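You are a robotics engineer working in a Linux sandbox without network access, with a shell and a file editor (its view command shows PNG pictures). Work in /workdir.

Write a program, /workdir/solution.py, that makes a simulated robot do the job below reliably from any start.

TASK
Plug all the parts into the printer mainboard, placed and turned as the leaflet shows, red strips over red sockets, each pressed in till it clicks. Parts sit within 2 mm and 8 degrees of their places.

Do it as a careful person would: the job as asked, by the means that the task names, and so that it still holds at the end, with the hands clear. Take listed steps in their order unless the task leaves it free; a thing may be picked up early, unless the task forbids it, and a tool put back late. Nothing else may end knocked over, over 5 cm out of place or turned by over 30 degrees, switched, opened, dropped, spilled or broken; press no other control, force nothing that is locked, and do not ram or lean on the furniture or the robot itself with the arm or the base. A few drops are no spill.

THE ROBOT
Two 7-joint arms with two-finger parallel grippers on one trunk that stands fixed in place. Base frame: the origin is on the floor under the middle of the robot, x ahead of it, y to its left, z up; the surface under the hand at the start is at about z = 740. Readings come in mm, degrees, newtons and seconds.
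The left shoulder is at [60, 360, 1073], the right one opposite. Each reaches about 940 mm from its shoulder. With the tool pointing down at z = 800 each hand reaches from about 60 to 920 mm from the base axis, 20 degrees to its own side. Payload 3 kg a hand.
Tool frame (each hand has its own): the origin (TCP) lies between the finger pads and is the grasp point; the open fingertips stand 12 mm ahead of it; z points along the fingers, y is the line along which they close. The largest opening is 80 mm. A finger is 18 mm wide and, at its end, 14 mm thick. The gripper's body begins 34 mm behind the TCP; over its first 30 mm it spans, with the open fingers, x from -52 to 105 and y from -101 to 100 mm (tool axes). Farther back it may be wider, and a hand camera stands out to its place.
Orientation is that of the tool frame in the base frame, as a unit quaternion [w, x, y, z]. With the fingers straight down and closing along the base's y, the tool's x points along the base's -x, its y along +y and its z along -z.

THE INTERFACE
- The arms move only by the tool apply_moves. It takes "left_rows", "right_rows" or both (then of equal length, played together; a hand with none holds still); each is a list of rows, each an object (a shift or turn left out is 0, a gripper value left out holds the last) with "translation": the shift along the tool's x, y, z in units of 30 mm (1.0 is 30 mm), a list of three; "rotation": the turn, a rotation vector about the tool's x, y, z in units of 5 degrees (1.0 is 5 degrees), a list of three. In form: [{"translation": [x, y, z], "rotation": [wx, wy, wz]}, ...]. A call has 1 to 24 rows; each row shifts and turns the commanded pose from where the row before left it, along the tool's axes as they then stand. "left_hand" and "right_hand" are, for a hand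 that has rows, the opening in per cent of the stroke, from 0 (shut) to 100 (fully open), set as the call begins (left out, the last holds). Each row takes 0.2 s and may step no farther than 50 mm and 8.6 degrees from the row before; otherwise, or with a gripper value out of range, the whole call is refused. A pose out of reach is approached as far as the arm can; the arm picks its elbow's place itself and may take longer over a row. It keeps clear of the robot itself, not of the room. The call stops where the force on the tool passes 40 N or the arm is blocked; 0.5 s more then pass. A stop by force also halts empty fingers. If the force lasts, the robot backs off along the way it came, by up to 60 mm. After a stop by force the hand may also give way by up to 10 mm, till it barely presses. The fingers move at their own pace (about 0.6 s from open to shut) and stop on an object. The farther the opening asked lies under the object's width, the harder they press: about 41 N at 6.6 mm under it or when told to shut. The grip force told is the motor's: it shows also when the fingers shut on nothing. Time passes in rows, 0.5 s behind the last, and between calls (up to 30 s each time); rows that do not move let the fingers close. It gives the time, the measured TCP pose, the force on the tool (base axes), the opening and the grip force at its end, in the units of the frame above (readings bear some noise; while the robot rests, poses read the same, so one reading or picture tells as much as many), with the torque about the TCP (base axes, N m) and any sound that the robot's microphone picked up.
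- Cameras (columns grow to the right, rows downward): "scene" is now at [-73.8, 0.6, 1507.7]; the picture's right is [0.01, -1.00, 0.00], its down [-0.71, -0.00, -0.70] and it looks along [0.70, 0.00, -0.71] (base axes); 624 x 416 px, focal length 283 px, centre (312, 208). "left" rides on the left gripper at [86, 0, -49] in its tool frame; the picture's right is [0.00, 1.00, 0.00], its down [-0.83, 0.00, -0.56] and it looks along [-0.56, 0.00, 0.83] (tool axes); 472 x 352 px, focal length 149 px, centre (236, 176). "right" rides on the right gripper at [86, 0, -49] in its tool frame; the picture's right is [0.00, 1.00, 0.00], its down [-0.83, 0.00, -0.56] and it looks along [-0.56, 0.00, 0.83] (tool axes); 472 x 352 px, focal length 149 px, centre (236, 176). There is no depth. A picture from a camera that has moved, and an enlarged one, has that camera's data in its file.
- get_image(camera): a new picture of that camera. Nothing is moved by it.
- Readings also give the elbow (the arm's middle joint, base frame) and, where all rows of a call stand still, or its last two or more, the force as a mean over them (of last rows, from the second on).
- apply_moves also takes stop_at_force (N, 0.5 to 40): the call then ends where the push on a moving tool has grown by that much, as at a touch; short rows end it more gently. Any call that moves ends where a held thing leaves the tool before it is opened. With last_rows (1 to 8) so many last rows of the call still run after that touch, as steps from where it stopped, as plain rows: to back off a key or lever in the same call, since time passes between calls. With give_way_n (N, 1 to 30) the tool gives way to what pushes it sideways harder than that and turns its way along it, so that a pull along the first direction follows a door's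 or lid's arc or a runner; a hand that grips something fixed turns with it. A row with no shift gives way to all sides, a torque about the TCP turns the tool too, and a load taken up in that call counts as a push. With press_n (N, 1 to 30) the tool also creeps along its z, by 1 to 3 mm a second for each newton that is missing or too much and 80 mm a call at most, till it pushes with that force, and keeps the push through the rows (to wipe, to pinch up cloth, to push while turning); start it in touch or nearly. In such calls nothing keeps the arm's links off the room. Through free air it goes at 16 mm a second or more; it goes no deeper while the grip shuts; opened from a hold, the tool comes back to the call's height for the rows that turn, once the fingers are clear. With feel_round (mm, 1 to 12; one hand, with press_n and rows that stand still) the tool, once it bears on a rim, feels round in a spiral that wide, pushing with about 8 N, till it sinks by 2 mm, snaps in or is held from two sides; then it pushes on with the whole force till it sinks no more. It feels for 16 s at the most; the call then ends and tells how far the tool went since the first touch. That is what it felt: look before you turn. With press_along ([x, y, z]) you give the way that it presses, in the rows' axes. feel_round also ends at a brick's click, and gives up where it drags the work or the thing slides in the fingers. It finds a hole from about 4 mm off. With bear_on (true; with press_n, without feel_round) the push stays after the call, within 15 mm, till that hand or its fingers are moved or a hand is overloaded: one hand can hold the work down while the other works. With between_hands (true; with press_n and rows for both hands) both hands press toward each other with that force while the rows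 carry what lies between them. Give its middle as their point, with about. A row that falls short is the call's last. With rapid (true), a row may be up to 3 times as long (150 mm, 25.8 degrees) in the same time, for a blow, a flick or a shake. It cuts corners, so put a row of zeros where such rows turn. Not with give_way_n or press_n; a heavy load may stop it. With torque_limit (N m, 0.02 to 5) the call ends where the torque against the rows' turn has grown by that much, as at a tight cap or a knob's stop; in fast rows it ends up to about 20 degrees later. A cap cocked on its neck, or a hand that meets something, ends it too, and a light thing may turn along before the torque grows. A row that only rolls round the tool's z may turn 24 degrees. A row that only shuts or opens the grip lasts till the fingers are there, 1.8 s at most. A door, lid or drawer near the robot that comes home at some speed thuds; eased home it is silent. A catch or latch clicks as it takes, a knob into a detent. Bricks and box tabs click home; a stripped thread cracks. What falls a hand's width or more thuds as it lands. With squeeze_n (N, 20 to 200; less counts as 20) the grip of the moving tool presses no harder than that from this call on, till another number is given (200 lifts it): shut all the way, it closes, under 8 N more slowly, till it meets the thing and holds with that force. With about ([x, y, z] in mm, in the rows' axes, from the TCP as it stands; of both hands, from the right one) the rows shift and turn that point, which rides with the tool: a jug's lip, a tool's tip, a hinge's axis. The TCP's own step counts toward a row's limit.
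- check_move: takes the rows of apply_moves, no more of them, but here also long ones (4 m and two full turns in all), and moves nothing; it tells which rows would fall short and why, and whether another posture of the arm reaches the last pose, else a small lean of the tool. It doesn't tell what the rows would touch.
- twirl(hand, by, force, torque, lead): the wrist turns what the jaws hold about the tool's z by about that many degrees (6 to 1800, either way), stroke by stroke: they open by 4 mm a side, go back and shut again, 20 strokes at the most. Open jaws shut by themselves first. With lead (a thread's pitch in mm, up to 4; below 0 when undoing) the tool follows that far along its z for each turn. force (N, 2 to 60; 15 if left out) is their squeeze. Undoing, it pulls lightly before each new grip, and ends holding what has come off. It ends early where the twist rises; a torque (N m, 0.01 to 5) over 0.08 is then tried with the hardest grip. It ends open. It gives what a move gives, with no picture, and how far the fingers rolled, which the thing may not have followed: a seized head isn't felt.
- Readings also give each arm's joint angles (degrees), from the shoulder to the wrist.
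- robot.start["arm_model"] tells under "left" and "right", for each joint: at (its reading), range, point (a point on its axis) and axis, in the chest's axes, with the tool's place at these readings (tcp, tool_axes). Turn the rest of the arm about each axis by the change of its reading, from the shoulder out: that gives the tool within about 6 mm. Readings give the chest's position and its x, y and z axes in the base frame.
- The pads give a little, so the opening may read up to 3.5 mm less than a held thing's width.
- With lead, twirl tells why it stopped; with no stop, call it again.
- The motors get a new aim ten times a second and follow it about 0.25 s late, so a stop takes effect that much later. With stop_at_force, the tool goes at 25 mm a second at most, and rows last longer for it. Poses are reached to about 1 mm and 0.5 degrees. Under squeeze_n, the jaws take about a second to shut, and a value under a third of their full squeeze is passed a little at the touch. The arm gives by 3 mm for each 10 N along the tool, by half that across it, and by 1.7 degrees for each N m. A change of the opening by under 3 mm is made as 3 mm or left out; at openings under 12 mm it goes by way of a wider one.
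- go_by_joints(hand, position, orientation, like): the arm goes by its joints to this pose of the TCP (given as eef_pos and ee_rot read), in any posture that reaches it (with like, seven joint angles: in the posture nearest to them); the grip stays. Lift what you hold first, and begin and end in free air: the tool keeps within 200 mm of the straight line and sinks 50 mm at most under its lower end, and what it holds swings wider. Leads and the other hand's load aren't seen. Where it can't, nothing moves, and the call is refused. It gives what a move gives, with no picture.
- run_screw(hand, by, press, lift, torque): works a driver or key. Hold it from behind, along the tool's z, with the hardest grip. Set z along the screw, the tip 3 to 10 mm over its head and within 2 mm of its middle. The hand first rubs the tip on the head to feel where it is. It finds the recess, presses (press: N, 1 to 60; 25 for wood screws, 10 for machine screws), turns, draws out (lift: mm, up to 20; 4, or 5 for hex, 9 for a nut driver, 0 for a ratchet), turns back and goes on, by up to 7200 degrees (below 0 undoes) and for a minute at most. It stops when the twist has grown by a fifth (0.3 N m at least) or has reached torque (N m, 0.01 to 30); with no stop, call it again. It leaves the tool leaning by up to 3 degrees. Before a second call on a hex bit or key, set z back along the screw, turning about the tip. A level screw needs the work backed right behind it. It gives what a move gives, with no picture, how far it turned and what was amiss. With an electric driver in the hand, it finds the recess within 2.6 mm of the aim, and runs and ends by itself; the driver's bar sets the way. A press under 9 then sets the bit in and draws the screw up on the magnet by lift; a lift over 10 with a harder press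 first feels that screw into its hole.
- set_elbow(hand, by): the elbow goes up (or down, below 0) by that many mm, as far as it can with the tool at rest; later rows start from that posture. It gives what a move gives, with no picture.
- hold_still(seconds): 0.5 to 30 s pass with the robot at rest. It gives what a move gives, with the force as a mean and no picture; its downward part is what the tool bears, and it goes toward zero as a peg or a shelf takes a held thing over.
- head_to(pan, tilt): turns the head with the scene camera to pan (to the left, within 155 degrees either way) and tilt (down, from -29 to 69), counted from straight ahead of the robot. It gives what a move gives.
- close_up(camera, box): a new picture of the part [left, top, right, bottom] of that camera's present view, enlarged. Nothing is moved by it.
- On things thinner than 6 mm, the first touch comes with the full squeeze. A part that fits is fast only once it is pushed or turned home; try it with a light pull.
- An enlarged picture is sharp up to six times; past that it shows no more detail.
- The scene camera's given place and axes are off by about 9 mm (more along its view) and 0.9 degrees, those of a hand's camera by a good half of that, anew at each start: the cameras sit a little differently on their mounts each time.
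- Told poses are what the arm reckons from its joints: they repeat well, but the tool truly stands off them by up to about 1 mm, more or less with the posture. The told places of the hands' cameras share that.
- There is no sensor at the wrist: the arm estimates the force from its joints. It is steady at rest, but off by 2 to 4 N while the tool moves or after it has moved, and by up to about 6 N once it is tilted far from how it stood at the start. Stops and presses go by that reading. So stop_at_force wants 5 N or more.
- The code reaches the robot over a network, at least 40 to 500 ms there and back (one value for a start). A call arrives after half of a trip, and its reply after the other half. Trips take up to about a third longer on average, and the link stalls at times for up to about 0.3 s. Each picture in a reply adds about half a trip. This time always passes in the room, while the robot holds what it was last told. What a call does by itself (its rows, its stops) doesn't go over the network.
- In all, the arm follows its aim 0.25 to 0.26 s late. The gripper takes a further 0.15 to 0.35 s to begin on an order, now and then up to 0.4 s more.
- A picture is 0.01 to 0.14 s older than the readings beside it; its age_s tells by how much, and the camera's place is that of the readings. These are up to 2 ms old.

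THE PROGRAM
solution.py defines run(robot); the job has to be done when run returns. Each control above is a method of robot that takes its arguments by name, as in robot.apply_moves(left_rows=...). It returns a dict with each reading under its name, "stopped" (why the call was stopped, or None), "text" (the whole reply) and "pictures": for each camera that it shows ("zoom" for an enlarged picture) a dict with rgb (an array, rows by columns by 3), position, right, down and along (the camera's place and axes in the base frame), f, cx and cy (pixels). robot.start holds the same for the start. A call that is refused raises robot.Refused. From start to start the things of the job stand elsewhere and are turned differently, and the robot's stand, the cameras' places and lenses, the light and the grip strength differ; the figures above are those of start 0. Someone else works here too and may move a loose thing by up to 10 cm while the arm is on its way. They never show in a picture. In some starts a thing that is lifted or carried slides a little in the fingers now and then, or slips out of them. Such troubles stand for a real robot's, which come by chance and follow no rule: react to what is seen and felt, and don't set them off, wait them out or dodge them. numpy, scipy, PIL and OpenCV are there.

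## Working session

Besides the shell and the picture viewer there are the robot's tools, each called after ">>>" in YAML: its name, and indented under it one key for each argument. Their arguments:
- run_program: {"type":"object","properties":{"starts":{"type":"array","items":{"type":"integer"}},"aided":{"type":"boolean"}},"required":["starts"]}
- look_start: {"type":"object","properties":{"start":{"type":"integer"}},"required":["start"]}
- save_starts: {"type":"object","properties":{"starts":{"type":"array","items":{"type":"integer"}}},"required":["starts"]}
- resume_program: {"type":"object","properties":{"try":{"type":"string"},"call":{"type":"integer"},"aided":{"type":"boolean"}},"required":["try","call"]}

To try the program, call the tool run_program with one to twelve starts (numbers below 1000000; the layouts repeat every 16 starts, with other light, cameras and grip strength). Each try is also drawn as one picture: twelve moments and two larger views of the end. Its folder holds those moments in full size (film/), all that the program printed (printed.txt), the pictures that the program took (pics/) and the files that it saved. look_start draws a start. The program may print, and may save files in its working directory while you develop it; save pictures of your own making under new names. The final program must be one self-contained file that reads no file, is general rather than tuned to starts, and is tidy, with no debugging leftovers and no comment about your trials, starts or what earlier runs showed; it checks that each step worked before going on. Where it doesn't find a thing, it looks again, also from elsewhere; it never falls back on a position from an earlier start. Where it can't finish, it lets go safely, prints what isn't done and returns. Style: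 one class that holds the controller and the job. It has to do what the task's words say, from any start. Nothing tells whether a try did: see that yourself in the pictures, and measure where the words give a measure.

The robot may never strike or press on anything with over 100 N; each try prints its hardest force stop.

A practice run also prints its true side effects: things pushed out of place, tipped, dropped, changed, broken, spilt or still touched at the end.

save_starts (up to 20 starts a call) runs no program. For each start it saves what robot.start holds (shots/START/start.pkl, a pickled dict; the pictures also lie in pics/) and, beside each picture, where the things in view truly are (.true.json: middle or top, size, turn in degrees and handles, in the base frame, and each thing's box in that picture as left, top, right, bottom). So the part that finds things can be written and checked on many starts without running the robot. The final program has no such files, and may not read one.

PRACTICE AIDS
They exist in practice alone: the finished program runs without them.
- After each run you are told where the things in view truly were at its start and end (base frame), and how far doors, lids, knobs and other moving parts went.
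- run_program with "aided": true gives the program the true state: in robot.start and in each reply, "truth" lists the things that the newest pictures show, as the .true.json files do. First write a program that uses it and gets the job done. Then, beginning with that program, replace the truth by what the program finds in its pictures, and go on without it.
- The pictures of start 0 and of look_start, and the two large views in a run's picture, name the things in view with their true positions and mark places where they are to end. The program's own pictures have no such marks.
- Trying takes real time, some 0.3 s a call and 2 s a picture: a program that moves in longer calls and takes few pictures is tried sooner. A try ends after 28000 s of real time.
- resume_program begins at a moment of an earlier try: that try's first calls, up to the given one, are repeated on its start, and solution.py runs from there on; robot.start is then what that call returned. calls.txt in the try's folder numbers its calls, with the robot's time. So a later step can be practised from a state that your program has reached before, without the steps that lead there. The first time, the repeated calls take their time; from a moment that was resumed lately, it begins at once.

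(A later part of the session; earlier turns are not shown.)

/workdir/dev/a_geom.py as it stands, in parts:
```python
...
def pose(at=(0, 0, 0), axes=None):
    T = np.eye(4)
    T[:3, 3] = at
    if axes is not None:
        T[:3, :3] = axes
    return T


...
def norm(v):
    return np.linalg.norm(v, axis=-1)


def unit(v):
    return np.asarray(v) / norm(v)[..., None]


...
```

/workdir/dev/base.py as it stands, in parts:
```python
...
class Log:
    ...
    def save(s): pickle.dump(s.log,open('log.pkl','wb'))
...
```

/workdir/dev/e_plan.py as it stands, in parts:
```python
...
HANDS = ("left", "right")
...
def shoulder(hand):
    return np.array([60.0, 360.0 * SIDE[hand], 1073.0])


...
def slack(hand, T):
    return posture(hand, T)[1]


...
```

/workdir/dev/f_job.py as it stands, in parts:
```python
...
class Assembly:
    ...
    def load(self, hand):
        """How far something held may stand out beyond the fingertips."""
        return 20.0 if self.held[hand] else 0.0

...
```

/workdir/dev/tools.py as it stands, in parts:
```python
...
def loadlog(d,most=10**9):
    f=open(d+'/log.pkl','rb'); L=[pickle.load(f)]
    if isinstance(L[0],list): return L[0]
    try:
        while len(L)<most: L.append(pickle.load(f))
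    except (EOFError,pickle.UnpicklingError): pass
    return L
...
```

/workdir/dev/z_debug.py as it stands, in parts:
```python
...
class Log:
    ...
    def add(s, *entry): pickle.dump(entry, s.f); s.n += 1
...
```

```bash
cd /workdir && awk '$1>=345 && $1<=402' runs/019_start85/debug.txt | cut -c1-260 | head -70; cat dev/e_plan.py | head -110
```

```text
from d_search import *
# ---------------------------------------------------------------- the arms, and ways to take hold

HANDS = ("left", "right")
OTHER = {"left": "right", "right": "left"}
SIDE = {"left": 1, "right": -1}
DOWN = turn(y=180)
MOUNT = pose((86, 0, -49), np.array([[0, 1, 0], [-0.82708, 0, -0.56209], [-0.56209, 0, 0.82708]]).T)
TIP, PAD_BACK, PAD_SIDE = 12.0, -5.6, 8.9
CEILING = TABLE + 48  # nothing but the leaflet stands higher, wherever it may have been moved to
LEANS = (0, -12, 12, -24, 24, -36, 36, -44, 44, -52, 52)
NOWHERE = np.empty((0, 3))
BODY_CLOUD = point_cloud([("", box((-54, -31), 40, (-70, -45))), ("", box((31, 105), 40, (-70, -34))),
                          ("", box(62, 202, (-70, -34)))], 6.0)
FINGER_CLOUD = point_cloud([("", box(2 * PAD_SIDE, span, (-25, TIP))) for span in ((-14.4, -0.1), (0.1, 14.4))], 1.2)


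def shoulder(hand):
    return np.array([60.0, 360.0 * SIDE[hand], 1073.0])


def posture(hand, T):
    """For the arm with its elbow up: the last joint's roll from mid-range, and the slack to the nearest limit."""
    along, flange = T[:3, 2], T[:3, 3] - 207 * T[:3, 2] - shoulder(hand)
    forearm = radial = unit(flange * [1, 1, 0])
    for _ in range(5):
        lead = forearm + 0.2 * radial
        out = unit(lead - (lead @ along) * along + 1e-9)
        wrist = flange - 88 * out
        span = norm(wrist)
        fold = np.arccos(min((span ** 2 + 392.8 ** 2 - 326.6 ** 2) / (2 * 392.8 * span), 1))
        pitch = np.arcsin(wrist[2] / span) - fold - np.radians(12.1)
        forearm = unit(wrist * [1, 1, 0]) * np.cos(pitch) + [0, 0, np.sin(pitch)]
    bend, tilt = np.degrees(np.arccos(np.clip([forearm @ along, -along[2]], -1, 1)))
    roll = wrap(np.degrees(np.arctan2(out @ T[:3, 1], -out @ T[:3, 0])) - 45 * SIDE[hand])
    return roll, min(712 - span, span - 240, max(bend - 14, 20 - tilt, 75 - abs(roll)), 160 - abs(roll))


def slack(hand, T):
    return posture(hand, T)[1]


def reach(hand, T):
    """The arm's slack at a grasp and on its way in; a hand doesn't go far over to the other's side."""
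    return min(slack(hand, T), slack(hand, T @ shift(z=-45)), 260 + SIDE[hand] * T[1, 3])


def nearer_hand(point):
    return "left" if point[1] > 20 else "right"


def line(A, B, step=45.0, roll=0.0):
    """Poses a row apart from A to B, eased at both ends, that on the way roll the last joint by this much."""
    unrolled = B @ turn(z=-roll)

    def at(share):
        return between(A, unrolled, share) @ turn(z=roll * share)

    angle = 4 * max(apart(at(share), at(share + 0.25))[1] for share in (0, 0.375, 0.75))
    count = int(np.ceil(max(apart(A, B)[0] / step, angle / min(8.0, step), 1e-6)))
    strides = np.array([0.5] + [1.0] * (count - 1) + [0.5]) if count > 1 else np.ones(1)
    return [at(share) for share in np.cumsum(strides) / strides.sum()]


def gripper_boxes(width, opening, load=0.0):
    """The room that the gripper takes while it shuts from the opening to the width, and on its way in.

    Each box is (low x, high x, low y, high y, front z) in the tool's frame; it is mirrored in y and endless backward.
    """
    inner, outer = width / 2, opening / 2
    boxes = [(-9, 9, inner, outer + 14.4, TIP), (-9, 9, inner, outer + 19, PAD_BACK), (-9, 9, inner, outer + 24, -11),
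             (-11, 11, inner, outer + 28, -17), (-31, 31, 0, 101, -34), (0, 105, 0, 20, -34), (-53, 0, 0, 20, -44),
             (-52, 52, 0, 52, -70)]
    return boxes + ([(-20, 20, 0, 20, TIP + load)] if load else [])


def headroom(T, boxes, points, margin, floor=TABLE):
    """How far the tool can go on along its z till it meets the floor or one of the points."""
    x, y, z = apply(inverse(T), points).T
    y = np.abs(y)
    lowest = min(T[2, 3] + min(T[2, 0] * x0, T[2, 0] * x1) - abs(T[2, 1]) * y1 + T[2, 2] * front
                 for x0, x1, _, y1, front in boxes)
    room = (lowest - floor) / max(-T[2, 2], 0.2)
    for x0, x1, y0, y1, front in boxes:
        under = (x > x0 - margin) & (x < x1 + margin) & (y > y0 - margin) & (y < y1 + margin)
        room = min(room, z[under].min(initial=np.inf) - front)
    return room


def hovering(T, load=0.0):
    """The pose back along the tool's z from which a hand goes in to this one."""
    return T @ shift(z=min(headroom(T, gripper_boxes(0, 40, load), NOWHERE, 0, CEILING), -40))


def pinch(local, give=0.9):
    """Of points in the tool's frame: the middle and width of what the pads meet, and the patch that both share.

    give is how much farther the pads may come as the thing turns between them.
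    """
    within = local[(np.abs(local[:, 0]) < PAD_SIDE) & (local[:, 2] > PAD_BACK) & (local[:, 2] < TIP)]
    if len(within) < 10:
        return 0.0, 0.0, np.zeros(2)
    low, high = within[:, 1].min(), within[:, 1].max()
    one, two = within[within[:, 1] < low + give][:, ::2], within[within[:, 1] > high - give][:, ::2]
    return (low + high) / 2, high - low, np.minimum(one.max(0), two.max(0)) - np.maximum(one.min(0), two.min(0))


def make_grasp(part, deepest, points, give=0.9):
    """The grasp that comes as near to the deepest one (in the part's frame) as the surroundings let it, if any."""
    local = apply(inverse(deepest), part.kind.cloud)
```

```bash
cd /workdir && sed -n 192,222p runs/019_start85/debug.txt | cut -c1-300; sed -n 364,378p runs/019_start85/calls.txt | cut -c1-300; cat dev/z_debug.py
```

```text
[342 566] ERROR stepper driver [-0.26  0.06 -0.24] (0, 0)
[346 571] refit mainboard 0.69 [(0.69)] [-1.17 -0.26 -0.3 ] [-0.08 -0.    0.15]
[347 571] SITS stepper driver None 0.74 227.28 199.63 241.60 [ 0.38 -0.15 -0.14] [-0.29 -0.71 -0.2 ]
[347 571] SEATED stepper driver []
[347 571] PICK stepper driver [833.62   3.32 747.22] left 3.82 28.40 [9.44 0.   8.88] [-0.93  0.   -0.36] [ 0.21 -0.55 -0.81]
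[351 584] again stepper driver 0.68 214.97 [2.11 0.88 0.08] [0.25 0.03 0.74]
[358 598] approached [ 0.17  0.28 -0.46]
[359 598] again stepper driver 0.55 194.04 [-0.36 -0.14  0.4 ] [ 0.1  -0.03 -0.11]
[361 601] gripped 19.90 20.40 31.00 [0.2 2.6 4.7]
[364 605] in hand 1 stepper driver 0.75 19.90 [-0.08 -0.22 -0.19] [ 0.16  0.02 -0.15] along -0.03
[364 605] place [(11.3), (11.3), (11.3), (11.3), (11.3), (11.3), (11.3), (11.3), (11.3), (10.7), (10.0), (11.2)]
[364 605] PUT DOWN stepper driver [528.93 199.81 755.42] [ 0.59 -0.   -0.81]
[367 619] elbow left -124.77 None
[375 630] SETBACK advance Run an arm can't reach its goal
[377 633] place [(11.3), (11.3), (11.3), (11.3), (11.3), (11.3), (11.3), (11.3), (11.3), (10.7), (10.0), (11.2)]
[377 633] PUT DOWN stepper driver [528.93 199.81 755.42] [ 0.59 -0.   -0.81]
[379 636] elbow left -116.89 None
[387 646] SETBACK advance Run an arm can't reach its goal
[390 651] place [(11.3), (11.3), (11.3), (11.3), (11.3), (11.3), (11.3), (11.3), (11.3), (10.7), (10.0), (11.2)]
[390 651] PUT DOWN stepper driver [528.93 199.81 755.42] [ 0.59 -0.   -0.81]
[392 654] elbow left -107.08 None
[400 665] SETBACK advance Run an arm can't reach its goal
[402 667] place [(11.3), (11.3), (11.3), (11.3), (11.3), (11.3), (11.3), (11.3), (11.3), (10.7), (10.0), (11.2)]
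[402 667] PUT DOWN stepper driver [528.93 199.81 755.42] [ 0.59 -0.   -0.81]
[404 670] elbow left -112.37 None
[412 682] SETBACK advance Run an arm can't reach its goal
[415 686] place [(11.3), (11.3), (11.3), (11.3), (11.3), (11.3), (11.3), (11.3), (11.3), (10.7), (10.0), (11.2)]
[415 686] PUT DOWN stepper driver [528.93 199.81 755.42] [ 0.59 -0.   -0.81]
[417 690] elbow left -116.67 None
[425 700] SETBACK advance Run an arm can't reach its goal
[427 702] place [(11.3), (11.3), (11.3), (11.3), (11.3), (11.3), (11.3), (11.3), (11.3), (10.7), (10.0), (11.2)]
364 613.6 s apply_moves
365 618.2 s apply_moves
366 619.4 s set_elbow
367 620.5 s apply_moves
368 621.8 s apply_moves
369 623.2 s apply_moves
370 624.6 s apply_moves
371 625.8 s apply_moves
372 627.9 s apply_moves
373 629.2 s apply_moves
374 630.5 s apply_moves
375 631.6 s apply_moves
376 632.7 s apply_moves
377 635.0 s apply_moves
378 636.1 s set_elbow
import pickle, time, traceback, os
np.set_printoptions(precision=2, suppress=True, linewidth=220)
class Log:
    def __init__(s, robot):
        s._r = robot; s.start = robot.start; s.Refused = robot.Refused; s.n = 0; s.t = robot.start.get('time', 0)
        s.f = open('log.pkl', 'wb'); s.add('start', {}, robot.start)
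    def add(s, *entry): pickle.dump(entry, s.f); s.n += 1
    def __getattr__(s, n):
        def f(**k):
            o = getattr(s._r, n)(**k); s.add(n, k, o); s.t = o.get('time', s.t); return o
        return f
STATE = Record(log=None, shots=0, job=None)
def debug(*a):
    def f(x):
        if isinstance(x, (float, np.floating)): return '%.2f' % x
        return str(x).replace('np.float64', '').replace('np.float32', '')
    line = '[%d %.0f] ' % (STATE.log.n, STATE.log.t) + ' '.join(map(f, a))
    open('debug.txt', 'a').write(line + '\n')
    if os.environ.get('VERBOSE'): print(line)
def debug_reply(r):
    if r.get('stopped') or r.get('heard'): debug('REPLY', r.get('heard'), (r.get('stopped') or '')[:160])
def shot(name, shape, T, views, others=()):
    n = STATE.log.n
    for v in views:
        P = edge_samples(shape, T, v, 2.5, others).pixels
        im = v.rgb[:, :, ::-1].astype('u1')
        for u, w in P.round().astype(int): im[w, u] = (255, 0, 255)
        if len(P) and np.ptp(P, axis=0).max() > 260: im = cv2.resize(cv2.copyMakeBorder(im, 60, 60, 0, 0, 0), (260, 260), interpolation=cv2.INTER_AREA); im = cv2.copyMakeBorder(im, 0, 92, 0, 212, 0); P = np.array([[0, 0]])
        c = np.clip(((P.min(0) + P.max(0)) / 2 if len(P) else np.array([236, 176])).astype(int), 130, [342, 222])
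        im = np.ascontiguousarray(im[c[1] - 130:c[1] + 130, c[0] - 130:c[0] + 130][::-1, ::-1])
        cv2.putText(im, '%d %s' % (n, name), (2, 12), 0, .45, (0, 0, 0), 3); cv2.putText(im, '%d %s' % (n, name), (2, 12), 0, .45, (255, 255, 255), 1)
        os.makedirs('shots', exist_ok=True); STATE.shots += 1; cv2.imwrite('shots/%04d_%03d.jpg' % (n, STATE.shots), im, [1, 92])
def save_all():
    STATE.log.f.close(); j = STATE.job
    dump = lambda t: (t.kind.name, t.pose)
    pickle.dump(dict(mount=j.mount, fixtures=[dump(t) for t in j.fixtures.values()], loose=[dump(t) for t in j.loose],
                     seated=j.seated), open('state.pkl', 'wb'))
    import resource; debug('MEMORY', resource.getrusage(resource.RUSAGE_SELF).ru_maxrss // 1024, 'cpu', time.process_time())
def run(robot):
    STATE.log = Log(robot); STATE.job = Assembly(STATE.log)
    try:
        (experiment if 'experiment' in globals() else Assembly.run)(STATE.job)
    except BaseException:
        print(traceback.format_exc()[-700:]); debug(traceback.format_exc())
    finally:
        save_all()
```

```bash
cd /workdir && head -30 runs/019_start82/debug.txt | cut -c1-220; ls runs/019_start82/pics | head
```

```text
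[3 2] fingers left 0.52 [ 1.44  1.44 -5.56] [-0.04  0.    0.03]
[4 2] fingers right 0.23 [-18.27  -0.45   7.6 ] [-0.02  0.    0.01]
[4 2] SETBACK advance Run the right camera doesn't make out its fingers
[8 12] fingers left 0.54 [0.07 0.03 0.  ] [-0.03  0.01  0.02]
[9 12] fingers right 0.23 [-18.11  -0.4    7.52] [-0.02  0.    0.01]
[9 12] SETBACK advance Run the right camera doesn't make out its fingers
[13 21] fingers left 0.52 [-0.08 -0.03 -0.  ] [-0.  0. -0.]
[14 21] fingers right 0.52 [-6.77  3.68 -0.38] [-0.09  0.    0.01]
[17 24] rough [(array([580.,   4.]), -96), (array([777., -17.]), -91), (array([642., 251.]), -83), (array([ 630., -241.]), -86)]
[20 31] refit mainboard 0.67 [(0.67), (0.67), (0.67), (0.67), (0.67), (0.67)] [ 0.17 -1.8   0.28] [ 0.36  0.08 -0.29]
[20 31] levelled right [577.58   4.25 740.29] [  0.    -0.   -96.47] [-0.06  0.37 -0.01]
[23 39] refit mainboard 0.70 [(0.7), (0.7), (0.7), (0.7), (0.7), (0.7)] [ 1.01  0.71 -0.5 ] [0.16 0.12 0.11]
[23 39] levelled left [577.8    2.94 739.79] [ -0.    -0.   -96.36] [0.19 0.02 0.03]
[25 42] refit leaflet 0.78 [(0.78), (0.78), (0.78), (0.78), (0.78), (0.78)] [-3.74 -3.62  1.56] [ 0.04  0.02 -0.44]
[27 45] refit fuse tray 0.69 [(0.67), (0.66), (0.37), (0.69), (0.32), (0.35)] [ 4.78 -2.61 -0.34] [-0.   -0.03 -0.18]
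[30 51] refit driver tray 0.70 [(0.37), (0.34), (0.34), (0.32), (0.7), (0.34)] [-1.88 -4.63 -0.21] [-0.    0.04 -3.96]
[30 51] fixtures [(array([577.8,   2.9, 739.8]), (-96.4)), (array([773.5, -13.4, 741.6]), (-91.9)), (array([640. , 245.7, 739.7]), (-83.0)), (array([ 625. , -239. ,  739.8]), (-89.9))]
[59 90] inspect orange [577.46 228.59 751.78] [('heater relay', (0.76), 266)]
[59 90]   -> heater relay [574.21 228.3  753.29] 99.31
[63 96] inspect yellow [617.9  175.97 750.  ] [('yellow fuse', (0.23), 13), ('memory card', (0.9), 130)]
[63 96]   -> memory card [607.84 179.25 759.69] 0.03
[67 102] inspect green [707.09 224.64 751.35] [('terminal block', (0.79), 371)]
[67 102]   -> terminal block [707.41 224.23 751.68] 95.66
[71 108] inspect blue [638.63 276.37 759.34] [('stepper driver', (0.2), 13), ('wireless module', (0.17), 5), ('blue fuse', (0.77), 123)]
[71 108]   -> blue fuse [638.2  276.67 755.67] 0.03
[75 116] inspect yellow [725.11 105.95 742.48] [('yellow fuse', (0.63), 176)]
[75 116]   -> yellow fuse [722.75 108.92 742.38] 87.38
[79 122] inspect green [879.09 226.05 745.97] [('terminal block', (0.7), 242)]
[79 122]   -> terminal block [879.94 226.38 746.56] 90.00
[83 127] inspect red [823.36 244.78 743.35] [('red fuse', (0.7), 192)]
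000_left.json
000_left.png
000_right.json
000_right.png
000_scene.json
000_scene.png
002_zoom.json
002_zoom.png
003_zoom.json
003_zoom.png
```

```bash
cd /workdir/dev && cat offline.py && cat > /tmp/a.py <<'E'
import sys; sys.path.insert(0,'/workdir/dev')
from tools import *
from f_job import *
np.set_printoptions(precision=1, suppress=True, linewidth=200)
L=loadlog('/workdir/runs/019_start85')
for k in range(362,378):
    n,a,o=L[k]
    print(k,n,len(a.get('left_rows',[])),o.get('left_eef_pos'),o.get('left_joint angles'),o.get('left_elbow'),o.get('stopped'), o.get('left_wrist_force'))
print(L[372][2]['text'][:900])
print(L[0][2]['arm_model']['left'])
E
python3 /tmp/a.py 2>&1 | cut -c1-1500 | head -50
```

```text
"""offline.job(RUN): an Assembly with the saved state of a run, for planning tests."""
import pickle
from tools import loadlog
from f_job import *
import f_job
f_job.debug=lambda *a:None; f_job.shot=lambda *a:None
np.set_printoptions(precision=2,suppress=True,linewidth=200)
K={k.name:k for k in KINDS+[BOARD,LEAFLET,DRIVER_TRAY,FUSE_TRAY]}
def job(run):
    st=pickle.load(open(run+'/state.pkl','rb')); start=loadlog(run,1)[0][2]
    j=Assembly(Record(start=start)); j.mount=st['mount']; j.seated=st['seated']
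    j.fixtures={n:Record(kind=K[n],pose=T) for n,T in st['fixtures']}; j.loose=[Record(kind=K[n],pose=T) for n,T in st['loose']]
    return j
def view_at(j,L,k):
    """The view of the close_up call at index k of a log."""
    n,a,o=L[k]; hand=a['camera']; p=o['pictures']['zoom']
    r=[x[2] for x in L[:k] if hand+'_eef_pos' in x[2]][-1]
    tool=pose(r[hand+'_eef_pos'],(told_camera(p)@inverse(MOUNT))[:3,:3]); v=make_view(p,tool@j.mount[hand],j.fixtures["mainboard"].pose)
    v.tool,v.fingers=tool,(make_shape(finger_solids(r[hand+'_grip_width'])),tool); return v
362 apply_moves 9 [816.8, 52.9, 825.1] [18.4, 59.4, 1.5, 69.2, 46.7, 35.9, 95.3] [356.9, 259.0, 1163.0] None [0.2, 1.9, 0.9]
363 close_up 0 None None None None None
364 apply_moves 24 [614.9, 140.2, 830.4] [18.1, 27.1, 2.0, 128.8, -11.4, 5.9, -29.6] [266.0, 288.9, 1317.1] None [0.0, 2.3, -0.8]
365 apply_moves 18 [476.7, 200.2, 828.2] [79.1, 32.5, -50.2, 160.9, -3.6, -32.5, -136.3] [162.9, 162.0, 1310.9] None [-0.8, 3.8, 0.5]
366 set_elbow 0 [476.7, 200.2, 828.2] [79.1, 32.5, -50.2, 160.9, -3.6, -32.5, -136.3] [162.9, 162.0, 1310.9] None [-0.8, 3.7, 0.5]
367 apply_moves 16 [476.7, 200.2, 828.2] [79.1, 32.5, -50.2, 160.9, -3.6, -32.5, -136.3] [162.9, 162.0, 1310.9] None [-0.8, 3.9, 0.5]
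368 apply_moves 9 [480.2, 199.9, 823.2] [75.0, 32.2, -45.8, 160.0, -0.1, -33.0, -139.9] [173.0, 166.0, 1310.0] None [-0.1, 3.2, 0.3]
369 apply_moves 9 [483.9, 199.5, 818.9] [75.0, 33.9, -46.4, 159.1, -2.4, -33.2, -137.5] [176.0, 160.0, 1304.0] None [-1.1, 4.0, 0.1]
370 apply_moves 8 [488.6, 199.7, 813.8] [70.1, 33.0, -41.4, 158.0, 1.0, -33.0, -141.9] [187.0, 168.0, 1304.1] None [-1.2, 3.3, 0.2]
371 apply_moves 8 [492.4, 198.8, 810.7] [68.9, 33.5, -40.0, 157.1, 2.5, -32.8, -143.3] [190.9, 166.9, 1300.9] None [-0.4, 3.8, 1.2]
372 apply_moves 7 [494.8, 198.4, 807.2] [69.6, 35.0, -41.1, 156.4, 0.4, -32.9, -140.8] [192.0, 161.0, 1296.0] None [-2.4, 4.7, -0.2]
373 apply_moves 7 [498.7, 198.1, 802.9] [70.5, 36.9, -42.5, 155.5, -1.9, -32.8, -137.5] [192.0, 153.9, 1288.9] None [-1.5, 4.3, 0.5]
374 apply_moves 6 [501.3, 198.3, 799.9] [69.8, 37.5, -42.1, 154.8, -2.2, -32.9, -137.2] [194.9, 153.0, 1285.9] None [-1.0, 3.6, 0.0]
375 apply_moves 1 [501.4, 198.1, 800.1] [69.8, 37.5, -42.1, 154.8, -2.2, -32.9, -137.2] [194.9, 153.0, 1285.9] None [-1.0, 3.5, 0.0]
376 apply_moves 1 [501.4, 198.2, 800.0] [69.8, 37.5, -42.1, 154.8, -2.2, -32.9, -137.2] [194.9, 153.0, 1285.9] None [-1.1, 3.6, 0.0]
377 apply_moves 4 [477.5, 199.6, 826.3] [76.1, 31.3, -46.9, 160.6, -0.7, -32.4, -139.9] [169.0, 168.1, 1314.1] None [-2.1, 2.9, -1.1]
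time: 627.9
left_eef_pos: [494.8, 198.4, 807.2]
left_ee_rot: [-0.005, 0.952, -0.002, 0.307]
left_wrist_force: [-2.4, 4.7, -0.2]
left_wrist_torque: [-0.27, -0.22, -0.23]
left_grip_width: 19.9
left_grasp_force: 30.8
left_joint angles: [69.6, 35.0, -41.1, 156.4, 0.4, -32.9, -140.8]
left_elbow: [192.0, 161.0, 1296.0]
left hand out of reach, approached as far as the arm can: row 2 (row 2: joint 6 at its end (1 is at the shoulder); short by 9.0 mm and 0.0 degrees)
right_eef_pos: [541.7, -520.1, 909.2]
right_ee_rot: [0.001, 0.256, 0.967, 0.002]
right_wrist_force: [0.4, 0.8, -1.7]
right_wrist_torque: [-0.18, 0.04, -0.06]
right_grip_width: 79.8
right_grasp_force: 0.1
right_joint angles: [4.3, 8.3, -22.4, 135.6, 5.7, 36.7, 7.1]
right_elbow: [183.1, -382.2, 1375.0]
left joints allow a turn about the tool's z of: [80.0, -280.0]
chest position: [0.0, -0.1, 1073.1]
chest axes: [[1.0, 0.0, 0.0], [0.0, 
{'at': [-41.12, 5.28, 0.6, 126.34, -0.1, 48.26, -40.32], 'range': [[-164.0, 164.0], [-99.0, 99.0], [-164.0, 164.0], [6.0, 174.0], [-164.0, 164.0], [-33.0, 179.0], [-209.0, 119.0]], 'point': [[60.0, 360.0, 0.0], [60.0, 360.0, 0.0], [81.9, 379.1, 314.7], [144.4, 432.5, 307.1], [404.4, 654.4, 113.7], [404.4, 654.4, 113.7], [471.5, 711.7, 6.8]], 'axis': [[0.0, 0.0, -1.0], [-0.6576, 0.7533, 0.0], [-0.0693, -0.0605, -0.9958], [-0.6497, 0.7602, -0.001], [-0.5687, -0.4852, 0.6642], [-0.6488, 0.761, 0.0003], [-0.0013, -0.0016, 1.0]], 'slides': [False, False, False, False, False, False, False], 'tcp': [471.6, 711.9, -93.2], 'tool_axes': [[-1.0, -0.0024, -0.0013], [-0.0024, 1.0, 0.0016], [0.0013, 0.0016, -1.0]]}
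```

```bash
cd /workdir/dev && cat > /tmp/a.py <<'E'
import sys,glob,pickle; sys.path.insert(0,'/workdir/dev')
from tools import *
from f_job import *
rows=[]
for d in sorted(glob.glob('/workdir/runs/01[679]_start*')):
    try: L=loadlog(d)
    except Exception as e: print(d,e); continue
    for k,(n,a,o) in enumerate(L):
        for h in HANDS:
            if h+'_rows' in a:
                w,x,y,z=o[h+'_ee_rot']; T=pose(o[h+'_eef_pos'],Rotation.from_quat([x,y,z,w]).as_matrix())
                msg=[l for l in o['text'].split('\n') if l.startswith(h+' hand')]
                rows.append((d.split('/')[-1],k,h,T,np.array(o[h+'_joint angles']),np.array(o[h+'_elbow']),msg))
    del L
pickle.dump(rows,open('/tmp/poses.pkl','wb')); print(len(rows))
E
python3 /tmp/a.py 2>&1 | cut -c1-200 | head -30
```

```text
/workdir/runs/017_start77 [Errno 2] No such file or directory: '/workdir/runs/017_start77/log.pkl'
/workdir/runs/017_start79 [Errno 2] No such file or directory: '/workdir/runs/017_start79/log.pkl'
/workdir/runs/017_start80 [Errno 2] No such file or directory: '/workdir/runs/017_start80/log.pkl'
23371
```

```bash
cd /workdir/dev && cat > /tmp/b.py <<'E'
import sys,glob,pickle,re,collections; sys.path.insert(0,'/workdir/dev')
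from tools import *
from f_job import *
np.set_printoptions(precision=1, suppress=True, linewidth=200)
rows=pickle.load(open('/tmp/poses.pkl','rb'))
def inplane(hand,T):
    along, flange = T[:3, 2], T[:3, 3] - 207 * T[:3, 2] - shoulder(hand)
    radial = unit(flange * [1, 1, 0])
    out = unit(radial - (radial @ along) * along)
    wrist = flange - 88 * out
    span = norm(wrist)
    fold = np.arccos(min((span ** 2 + 392.8 ** 2 - 326.6 ** 2) / (2 * 392.8 * span), 1))
    pitch = np.arcsin(wrist[2] / span) - fold - np.radians(12.1)
    return np.degrees(pitch-np.arctan2(along[2],along@radial)), np.degrees(np.arcsin(along@np.cross([0,0,1],radial))), span
c=collections.Counter()
for r in rows:
    for m in r[6]:
        c[(r[0], re.sub(r'[-0-9.]+ (mm|degrees)|rows? [0-9, and]+','',m)[-75:])]+=1
for k,v in sorted(c.items()): print(k,v)
seen=set()
for d,k,h,T,q,e,m in rows:
    b,l,s=inplane(h,T)
    if (q[5]<-12 or b<-12 or abs(q[4])>110 or q[3]>158) and (d,k//25) not in seen and not (d=='019_start85' and k>380):
        seen.add((d,k//25)); print(d,k,h,T[:3,3],T[:3,2].round(2)*10,q[3:],'inplane %.0f lat %.0f span %.0f slack %.0f'%(b,l,s,slack(h,T)))
E
python3 /tmp/b.py 2>&1 | cut -c1-200 | head -70
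```

```text
('016_start56', 'as far as the arm can: (: the arm would meet the other arm; short by  and )') 29
('016_start57', 'as far as the arm can: (: the arm would meet the other arm; short by  and )') 13
('016_start58', 'as far as the arm can: (: the arm would meet the other arm; short by  and )') 12
('016_start59', 'as far as the arm can: (: the arm would meet the other arm; short by  and )') 25
('016_start62', 'as far as the arm can: (: the arm would meet the other arm; short by  and )') 12
('016_start63', 'as far as the arm can: (: the arm would meet the other arm; short by  and )') 3
('016_start67', 'as far as the arm can: (: the arm would meet the other arm; short by  and )') 15
('016_start69', 'as far as the arm can: (: the arm would meet the other arm; short by  and )') 21
('017_start70', 'as far as the arm can: (: the arm would meet the other arm; short by  and )') 3
('017_start71', 'as far as the arm can: (: the arm would meet the other arm; short by  and )') 17
('017_start72', 'as far as the arm can: (: the arm would meet the other arm; short by  and )') 7
('017_start73', 'as far as the arm can: (: the arm would meet the other arm; short by  and )') 6
('017_start74', 'as far as the arm can: (: the arm would meet the other arm; short by  and )') 21
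('017_start75', 'as far as the arm can: (: the arm would meet the other arm; short by  and )') 18
('017_start76', 'as far as the arm can: (: the arm would meet the other arm; short by  and )') 27
('017_start78', 'as far as the arm can: (: the arm would meet the other arm; short by  and )') 6
('017_start81', 'as far as the arm can: (: the arm would meet the other arm; short by  and )') 15
('019_start82', 'as far as the arm can: (: the arm would meet the other arm; short by  and )') 12
('019_start83', 'as far as the arm can: (: the arm would meet the other arm; short by  and )') 16
('019_start84', 'as far as the arm can: (: the arm would meet the other arm; short by  and )') 12
('019_start85', ' the arm can: (: joint 6 at its end (1 is at the shoulder); short by  and )') 2265
('019_start85', 'as far as the arm can: (: the arm would meet the other arm; short by  and )') 6
('019_start86', 'as far as the arm can: (: the arm would meet the other arm; short by  and )') 9
('019_start87', 'as far as the arm can: (: the arm would meet the other arm; short by  and )') 12
('019_start88', 'as far as the arm can: (: the arm would meet the other arm; short by  and )') 10
('019_start89', 'as far as the arm can: (: the arm would meet the other arm; short by  and )') 18
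016_start57 208 left [470.9   5.1 864.7] [ 0. -8. -6.] [ 140.6   38.3   -2.2 -114.7] inplane -17 lat -47 span 384 slack 29
016_start57 252 right [470.   -6.8 866.7] [-0.   8.2 -5.7] [ 135.6   72.5    7.7 -142. ] inplane -18 lat 49 span 382 slack 32
016_start57 319 right [470.2  -6.2 857.2] [-0.   7.6 -6.5] [ 140.3   36.7   -1.4 -110.5] inplane -13 lat 43 span 386 slack 25
016_start57 328 left [468.8  15.1 868. ] [ 0.1 -7.5 -6.6] [ 135.2   93.4   34.8 -141.9] inplane -12 lat -43 span 377 slack 25
016_start57 388 left [469.8   6.9 897.8] [-0.  -9.8 -1.7] [ 136.1  102.9   62.6 -160.7] inplane -56 lat -68 span 383 slack 55
016_start57 400 right [471.2 -19.6 900.5] [ 0.2  9.8 -1.7] [138.  106.2  68.8 -70.1] inplane -57 lat 68 span 376 slack 59
016_start57 807 left [447.  190.6 914.7] [ 2.6 -1.7 -9.5] [161.9  24.4   8.7 -23.3] inplane 8 lat -4 span 276 slack 37
016_start59 213 right [536.   -6.7 874.4] [ 0.   8.7 -4.9] [ 125.8   72.2   23.1 -140.7] inplane -14 lat 55 span 437 slack 38
016_start59 227 right [535.8  -6.4 873.7] [ 0.   8.7 -4.9] [ 124.7   90.8   44.3 -144.9] inplane -14 lat 55 span 437 slack 38
016_start62 22 right [ 353.2 -352.2  957.5] [-3.1 -0.  -9.5] [159.5   0.9  63.1   0.4] inplane 63 lat 0 span 295 slack 49
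016_start62 217 right [472.5  -6.4 865.1] [ 0.   8.1 -5.8] [ 138.6   51.4   -0.2 -126.6] inplane -18 lat 48 span 385 slack 31
016_start62 230 right [472.1  -6.4 864.3] [ 0.   8.1 -5.9] [ 133.7   94.    33.2 -147.3] inplane -18 lat 48 span 384 slack 30
016_start62 285 right [470.7  -5.3 877.8] [ 0.   8.9 -4.6] [ 143.3   21.8   -3.5 -108.8] inplane -26 lat 55 span 380 slack 39
016_start62 757 left [454.2 230.  915. ] [ 2.6 -2.5 -9.3] [161.3  46.8  10.9 -66.6] inplane 6 lat -11 span 266 slack 33
016_start62 877 left [453.  161.5 914.9] [ 2.5 -2.5 -9.4] [158.5  36.3   8.  -48.9] inplane 5 lat -7 span 289 slack 53
016_start63 206 right [486.6  -3.7 866.6] [ 0.   8.2 -5.8] [ 139.7   23.2   -1.5 -103.9] inplane -16 lat 48 span 397 slack 31
016_start63 271 left [485.    7.1 867.6] [ 0.  -8.2 -5.7] [ 138.6   38.9    0.1 -117.7] inplane -17 lat -49 span 394 slack 32
016_start63 282 left [486.6   6.9 867. ] [ 0.  -8.3 -5.6] [ 131.9   92.6   35.1 -147.5] inplane -17 lat -50 span 396 slack 32
016_start63 368 right [484.7  -5.4 863.8] [-0.   7.9 -6.1] [ 132.1   81.3   19.8 -143.3] inplane -14 lat 47 span 396 slack 29
016_start63 377 left [483.8  16.  875. ] [ 0.1 -7.9 -6.1] [ 133.7   90.9   33.9 -143.7] inplane -13 lat -47 span 386 slack 29
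016_start63 672 left [469.7 207.2 914. ] [ 2.5 -2.6 -9.3] [158.3  38.8   9.8 -58.7] inplane 6 lat -10 span 288 slack 55
016_start63 791 left [432.8 206.8 911.1] [ 2.5 -2.5 -9.3] [164.6  38.9   7.  -55.5] inplane 4 lat -9 span 252 slack 19
016_start63 917 left [432.7 138.2 912.3] [ 2.5 -2.6 -9.3] [160.5  33.4   5.  -42.1] inplane 3 lat -6 span 279 slack 43
016_start63 964 right [ 427.1 -101.6  912. ] [ 2.6  2.5 -9.3] [158.9  22.5   3.7 -28.3] inplane 3 lat 4 span 293 slack 51
016_start67 45 left [432.6 291.7 815. ] [ -0.   -0.1 -10. ] [159.3  -1.1  13.6 -33.2] inplane 14 lat -0 span 295 slack 55
016_start67 214 right [469.7  -6.1 866.1] [ 0.1  8.1 -5.9] [ 136.3   67.9    3.8 -138.6] inplane -18 lat 47 span 381 slack 30
016_start67 226 left [468.6  14.1 877. ] [ 0.  -7.8 -6.3] [ 135.6   92.8   35.6 -142.2] inplane -13 lat -45 span 375 slack 27
016_start67 285 right [470.5  -7.6 877.7] [-0.   8.9 -4.6] [ 144.    12.    -3.2 -101.2] inplane -26 lat 55 span 380 slack 39
016_start67 353 right [468.6  -7.7 876.5] [-0.1  8.8 -4.7] [ 138.3   60.7    2.9 -139.6] inplane -24 lat 55 span 379 slack 38
016_start67 475 left [470.7   6.6 863.7] [ 0. -8. -6.] [ 133.8   90.3   27.  -146.8] inplane -16 lat -46 span 384 slack 29
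016_start67 821 left [346.1  82.1 824.9] [ 5.3 -3.  -8. ] [ 152.2 -150.4   20.   -21.6] inplane -46 lat 12 span 245 slack 70
016_start67 825 left [383.1  60.1 771.7] [ 5.3 -3.  -8. ] [ 143.1 -152.4   25.6  -24.4] inplane -49 lat 11 span 310 slack 56
016_start69 536 left [495.   48.9 826.1] [ 5.8 -0.1 -8.1] [141.  -39.5 -14.1 -87.5] inplane -17 lat 24 span 379 slack 51
017_start70 1514 left [413.3  45.7 823.9] [ 2.  -3.5 -9.2] [151.8  31.8 -13.5 -53. ] inplane -14 lat -8 span 326 slack 68
017_start71 209 right [480.4  -5.1 862.5] [-0.1  7.9 -6.2] [ 140.1   24.6   -0.7 -102.6] inplane -13 lat 46 span 394 slack 28
017_start71 273 right [479.8  -9.2 863.2] [-0.  8. -6.] [ 140.9   24.9   -1.5 -103.8] inplane -15 lat 47 span 390 slack 29
017_start71 282 left [481.2  17.5 869.4] [-0.1 -8.  -6. ] [ 133.8   94.5   42.  -143.2] inplane -13 lat -48 span 387 slack 30
017_start71 382 right [480.4  -9.6 875.4] [-0.   8.7 -4.9] [ 142.5   12.    -2.1 -100.3] inplane -22 lat 54 span 387 slack 37
017_start71 496 left [480.4   5.8 863.7] [ 0. -8. -6.] [ 132.4   90.    29.5 -145.4] inplane -15 lat -47 span 392 slack 29
017_start71 505 right [479.8 -17.3 873.7] [ 0.  8. -6.] [134.3  94.1  39.7  35.7] inplane -14 lat 48 span 384 slack 30
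017_start71 765 left [448.4 204.6 921. ] [ 2.6 -2.3 -9.4] [162.   37.4   9.9 -48.8] inplane 7 lat -8 span 268 slack 32
017_start73 209 left [470.4   5.7 863.8] [ 0. -8. -6.] [ 142.3   23.7   -3.4 -103. ] inplane -17 lat -46 span 384 slack 29
017_start73 274 right [469.5  -5.9 866.8] [-0.1  8.2 -5.7] [ 134.1   89.9   26.5 -148.4] inplane -18 lat 49 span 383 slack 31
017_start73 278 left [469.3  32.4 890.3] [ 0.  -8.1 -5.8] [ 138.1   94.4   42.9 -144.6] inplane -13 lat -49 span 363 slack 31
```

```bash
cd /workdir && python3 - <<'E'
from PIL import Image
import glob
fs=['runs/019_start82/pics/%s_zoom.png'%n for n in ('002','003','008','013')]
ims=[Image.open(f) for f in fs]
m=Image.new('RGB',(472*2,352*2))
for i,im in enumerate(ims): m.paste(im,((i%2)*472,(i//2)*352))
m.save('/tmp/m.png')
E
grep -h "fingers" runs/01[679]_start*/debug.txt | grep -v SETB | awk '{print $5}' | sort -n | tr '\n' ' '; cat dev/c_match.py | head -200
```

```text
0.23 0.23 0.44 0.47 0.48 0.48 0.49 0.49 0.49 0.49 0.50 0.50 0.50 0.50 0.50 0.50 0.51 0.51 0.51 0.51 0.52 0.52 0.52 0.52 0.52 0.52 0.52 0.52 0.52 0.53 0.53 0.53 0.53 0.54 0.54 0.54 0.54 0.54 0.54 0.54 0.54 0.54 0.54 0.55 0.55 0.55 0.56 0.56 0.56 0.56 0.57 0.57 0.58 0.58 from a_geom import *
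# ---------------------------------------------------------------- fitting shapes to pictures

BACKGROUND, HIDDEN = -1, -2


def make_view(picture, camera, board=None):
    """A picture with its lens, its camera's pose and, if known, the board's."""
    lens = np.array([[picture["f"], 0, picture["cx"] - 0.5], [0, picture["f"], picture["cy"] - 0.5], [0, 0, 1]])
    return Record(rgb=picture["rgb"].astype(np.float32), lens=lens, camera=camera, board=board, cache={})


def told_camera(picture):
    axes = np.array([picture["right"], picture["down"], picture["along"]], float).T
    return pose(picture["position"], Rotation.from_matrix(axes).as_matrix())


def project(view, points):
    q = apply(inverse(view.camera), points) @ view.lens.T
    return q[..., :2] / np.maximum(q[..., 2:], 1e-3)


def sight(view, pixels):
    """Directions of the lines of sight through these pixels."""
    pixels = np.asarray(pixels, float)
    rays = np.concatenate([pixels, np.ones_like(pixels[..., :1])], -1) @ np.linalg.inv(view.lens).T
    return unit(rays @ view.camera[:3, :3].T)


def on_level(view, pixels, z):
    """Where the lines of sight through these pixels reach the height z."""
    rays, eye = sight(view, pixels), view.camera[:3, 3]
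    return eye + rays * ((z - eye[2]) / np.minimum(rays[..., 2:], -1e-3))


def in_picture(view, pixels, border=0.0):
    return np.all((pixels >= border) & (pixels <= np.array(view.rgb.shape[1::-1]) - 1 - border), -1)


def cast(shape, T, view, pixels):
    """For each pixel the shape's nearest face, or BACKGROUND, and its inverse depth."""
    to_camera = inverse(view.camera) @ T
    normals = shape.planes[:, :3] @ to_camera[:3, :3].T
    height = shape.planes[:, 3] - normals @ to_camera[:3, 3]
    ramps = -normals @ np.linalg.inv(view.lens) / np.where(np.abs(height) < 1e-9, 1e-9, height)[:, None]
    outline = project(view, apply(T, shape.corners))
    lows, highs = np.minimum.reduceat(outline, shape.starts), np.maximum.reduceat(outline, shape.starts)
    face, nearness = np.full(len(pixels), BACKGROUND), np.zeros(len(pixels))
    u, v = np.ascontiguousarray(pixels.T)
    if not len(pixels):
        return face, nearness
    for k in np.flatnonzero(np.all((highs > pixels.min(0)) & (lows < pixels.max(0)), 1)):
        faces = shape.ranges[k]
        front = height[faces] > 0
        inside = np.flatnonzero((u > lows[k, 0]) & (u < highs[k, 0]) & (v > lows[k, 1]) & (v < highs[k, 1]))
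        if not len(inside) or not front.any():
            continue
        w = ramps[faces, :1] * u[inside] + ramps[faces, 1:2] * v[inside] + ramps[faces, 2:]
        enter = w[front].min(0)
        hit = (enter > w[~front].max(0)) & (enter > nearness[inside])
        face[inside[hit]] = faces.start + np.flatnonzero(front)[w[front][:, hit].argmin(0)]
        nearness[inside[hit]] = enter[hit]
    return face, nearness


def seen_faces(shape, T, view, pixels, others=()):
    """The face that shows at each pixel; HIDDEN where one of the other things is in front."""
    flat = pixels.reshape(-1, 2)
    face, nearness = cast(shape, T, view, flat)
    for other, place in others:
        cover = cast(other, place, view, flat)[1]
        face[(face >= 0) & (cover > nearness)] = HIDDEN
    return face.reshape(pixels.shape[:-1])


def edge_samples(shape, T, view, spacing, others):
    """Points on the shape's visible edges, with their pixels and the edges' normals in the picture."""
    eye = apply(inverse(T), view.camera[:3, 3])
    front = shape.planes[:, :3] @ eye + shape.planes[:, 3] > 0
    edges = shape.edges[front[shape.edges[:, 2]] | front[shape.edges[:, 3]]]
    ends = project(view, apply(T, shape.corners))[edges[:, :2]]
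    length = norm(ends[:, 1] - ends[:, 0])
    counts = np.minimum(np.floor(length / spacing + 0.2), 60).astype(int)
    which = np.repeat(np.arange(len(edges)), counts)
    share = (np.arange(len(which)) - np.repeat(np.cumsum(counts) - counts, counts) + 0.5) / counts[which]
    edges, run = edges[which], unit(ends[which, 1] - ends[which, 0])
    points = shape.corners[edges[:, 0]] * (1 - share[:, None]) + shape.corners[edges[:, 1]] * share[:, None]
    pixels, normals = project(view, apply(T, points)), run[:, ::-1] * [1, -1]
    keep = np.flatnonzero(in_picture(view, pixels, 6))
    sides = seen_faces(shape, T, view, pixels[keep, None] + normals[keep, None] * [[-0.1], [0.1]], others)
    own = (sides[:, :, None] == edges[keep, None, 2:]).any((1, 2))
    shades = np.where(sides >= 0, shape.shades[sides], sides)
    keep = keep[own & (shades[:, 0] != shades[:, 1]) & (sides != HIDDEN).all(1)]
    spans = (length[which] / counts[which] * norm(points - eye) / view.lens[0, 0])[keep]
    return Record(points=points[keep], pixels=pixels[keep], normals=normals[keep], spans=spans)


def expected_profiles(shape, faces, profiles):
    """Paints lines across the edges: a colour for each kind of face, and local colours for the background."""
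    labels = np.where(faces >= 0, shape.shades[faces], faces)
    change = np.ones(labels.shape, bool)
    change[:, 1:] = labels[:, 1:] != labels[:, :-1]
    stretch = np.cumsum(change).reshape(labels.shape) - 1
    borders = change.astype(np.float32)
    borders[:, 0] = 0
    trust = (1e-3 + np.exp(-25 * gaussian_filter1d(borders, 3.0, axis=1, mode="constant"))).ravel()
    group = np.where(labels >= 0, labels, shape.shades.max() + 1 + stretch).ravel()
    sums = np.stack([np.bincount(group, trust * channel) for channel in profiles.reshape(-1, 3).T], 1)
    colours = sums / np.maximum(np.bincount(group, trust), 1e-9)[:, None]
    return colours[group].reshape(profiles.shape).astype(np.float32)


def match_edges(shape, T, view, scale, others=()):
    """How far each visible edge point lies from its edge in the picture, and how well the two agree."""
    found = edge_samples(shape, T, view, 3 + 2 * scale, others)
    count = len(found.points)
    found.offsets, found.quality, found.contrast = np.zeros((3, count))
    if not count:
        return found
    if scale not in view.cache:
        view.cache[scale] = cv2.GaussianBlur(view.rgb, (0, 0), 0.7 * scale)
    half, reach, step = 9, 9, 0.5 * scale
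    along = (np.arange(-half - reach, half + reach) + 0.5) * step
    lines = (found.pixels[:, None] + found.normals[:, None] * along[:, None]).astype(np.float32)
    beside = (found.normals[:, None, ::-1] * [1, -1] * 1.2 * scale).astype(np.float32)
    profiles = sum(cv2.remap(view.cache[scale], lines + k * beside, None, cv2.INTER_LINEAR,
                             borderMode=cv2.BORDER_REPLICATE) for k in (-1, 0, 1)) / 3
    faces = seen_faces(shape, T, view, lines.astype(float), others)
    painted = expected_profiles(shape, faces, profiles)
    wanted = np.diff(gaussian_filter1d(painted, np.hypot(0.7 * scale, 0.9) / step, axis=1, mode="nearest"), axis=1)
    wanted, slopes = wanted[:, reach:-reach], np.diff(profiles, axis=1)
    window = np.exp(-0.5 * (np.arange(1 - half, half) / 4.0) ** 2).astype(np.float32)
    energy = (wanted ** 2).sum(2) @ window
    shifted = np.lib.stride_tricks.sliding_window_view(slopes, 2 * half - 1, axis=1)
    product = np.einsum("ndct,ntc->nd", shifted, wanted * window[:, None], optimize=True)
    power = np.lib.stride_tricks.sliding_window_view((slopes ** 2).sum(2), 2 * half - 1, axis=1) @ window
    agreement = 2 * product / (energy[:, None] + power + 2.0)
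    best = np.argmax(agreement[:, 1:-1] * (1 - 0.3 * (np.arange(1 - reach, reach) / reach) ** 2), 1) + 1
    likeness = product / np.sqrt(power + 0.25 * energy[:, None] + 2.0)
    low, mid, high = (likeness[np.arange(count), best + k] for k in (-1, 0, 1))
    nudge = np.clip(0.5 * (high - low) / np.maximum(2 * mid - low - high, 1e-6), -1, 1)
    found.offsets = (best - reach + nudge) * step
    found.quality = np.clip(agreement[np.arange(count), best], 0, 1)
    found.contrast = energy / (energy + 25.0) * (faces[:, half + reach - 5:half + reach + 5] != HIDDEN).all(1)
    return found


def edge_jacobian(view, points, normals, centre):
    """Pixels of edge movement for each mm of shift and each degree of turn about the centre."""
    q = apply(inverse(view.camera), points)
    pull = np.c_[normals, -(normals * q[:, :2]).sum(1) / q[:, 2]] * view.lens[0, 0] / q[:, 2:]
    pull = pull @ view.camera[:3, :3].T
    return np.c_[pull, np.radians(np.cross(points - centre, pull))]


def fit(shape, T, views, scales=(4, 4, 2, 2, 1, 1, 1), others=(), prior=None):
    """Moves the shape till its edges lie on those in the views.

    prior is (pose, spread): six spreads, for the shift along and the turn about the base's axes.
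    Gives the pose, with the share and the length of the edges that are found in place.
    """
    share = length = 0.0
    for scale in scales:
        matches = [(view, match_edges(shape, T, view, scale, others)) for view in views]
        weights = np.concatenate([m.contrast * m.quality ** 2 for _, m in matches])
        if weights.sum() < 4:
            return Record(pose=T, share=0.0, length=0.0)
        centre = T[:3, 3]
        J = np.vstack([edge_jacobian(view, apply(T, m.points), m.normals, centre) for view, m in matches]) / scale
        offsets = np.concatenate([m.offsets for _, m in matches]) / scale
        stiffness, pull = np.diag([0.5] * 3 + [0.05] * 3), np.zeros(6)
        if prior is not None:
            belief = np.diag(4.0 / np.square(prior[1]))
            stiffness = stiffness + belief
            pull = belief @ np.r_[prior[0][:3, 3] - centre, rotvec(prior[0] @ inverse(T))]
        step = np.zeros(6)
        for width in (4.0, 2.5, 1.5, 1.0, 0.7, 0.7):
            robust = weights / (1 + ((offsets - J @ step) / width) ** 2) ** 2
            step = np.linalg.solve(J.T @ (J * robust[:, None]) + stiffness, J.T @ (robust * offsets) + pull)
        T = pose(centre + step[:3], turn(*step[3:])[:3, :3] @ T[:3, :3])
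        contrast = np.concatenate([m.contrast for _, m in matches])
        placed = contrast * np.concatenate([m.quality for _, m in matches]) * np.exp(-0.5 * (offsets - J @ step) ** 2)
        share = placed.sum() / contrast.sum()
        length = placed @ np.concatenate([m.spans for _, m in matches]) / len(views)
    return Record(pose=T, share=share, length=length)Traceback (most recent call last):
  File "<stdin>", line 4, in <module>
    fp = builtins.open(filename, "rb")
FileNotFoundError: [Errno 2] No such file or directory: 'runs/019_start82/pics/008_zoom.png'
```

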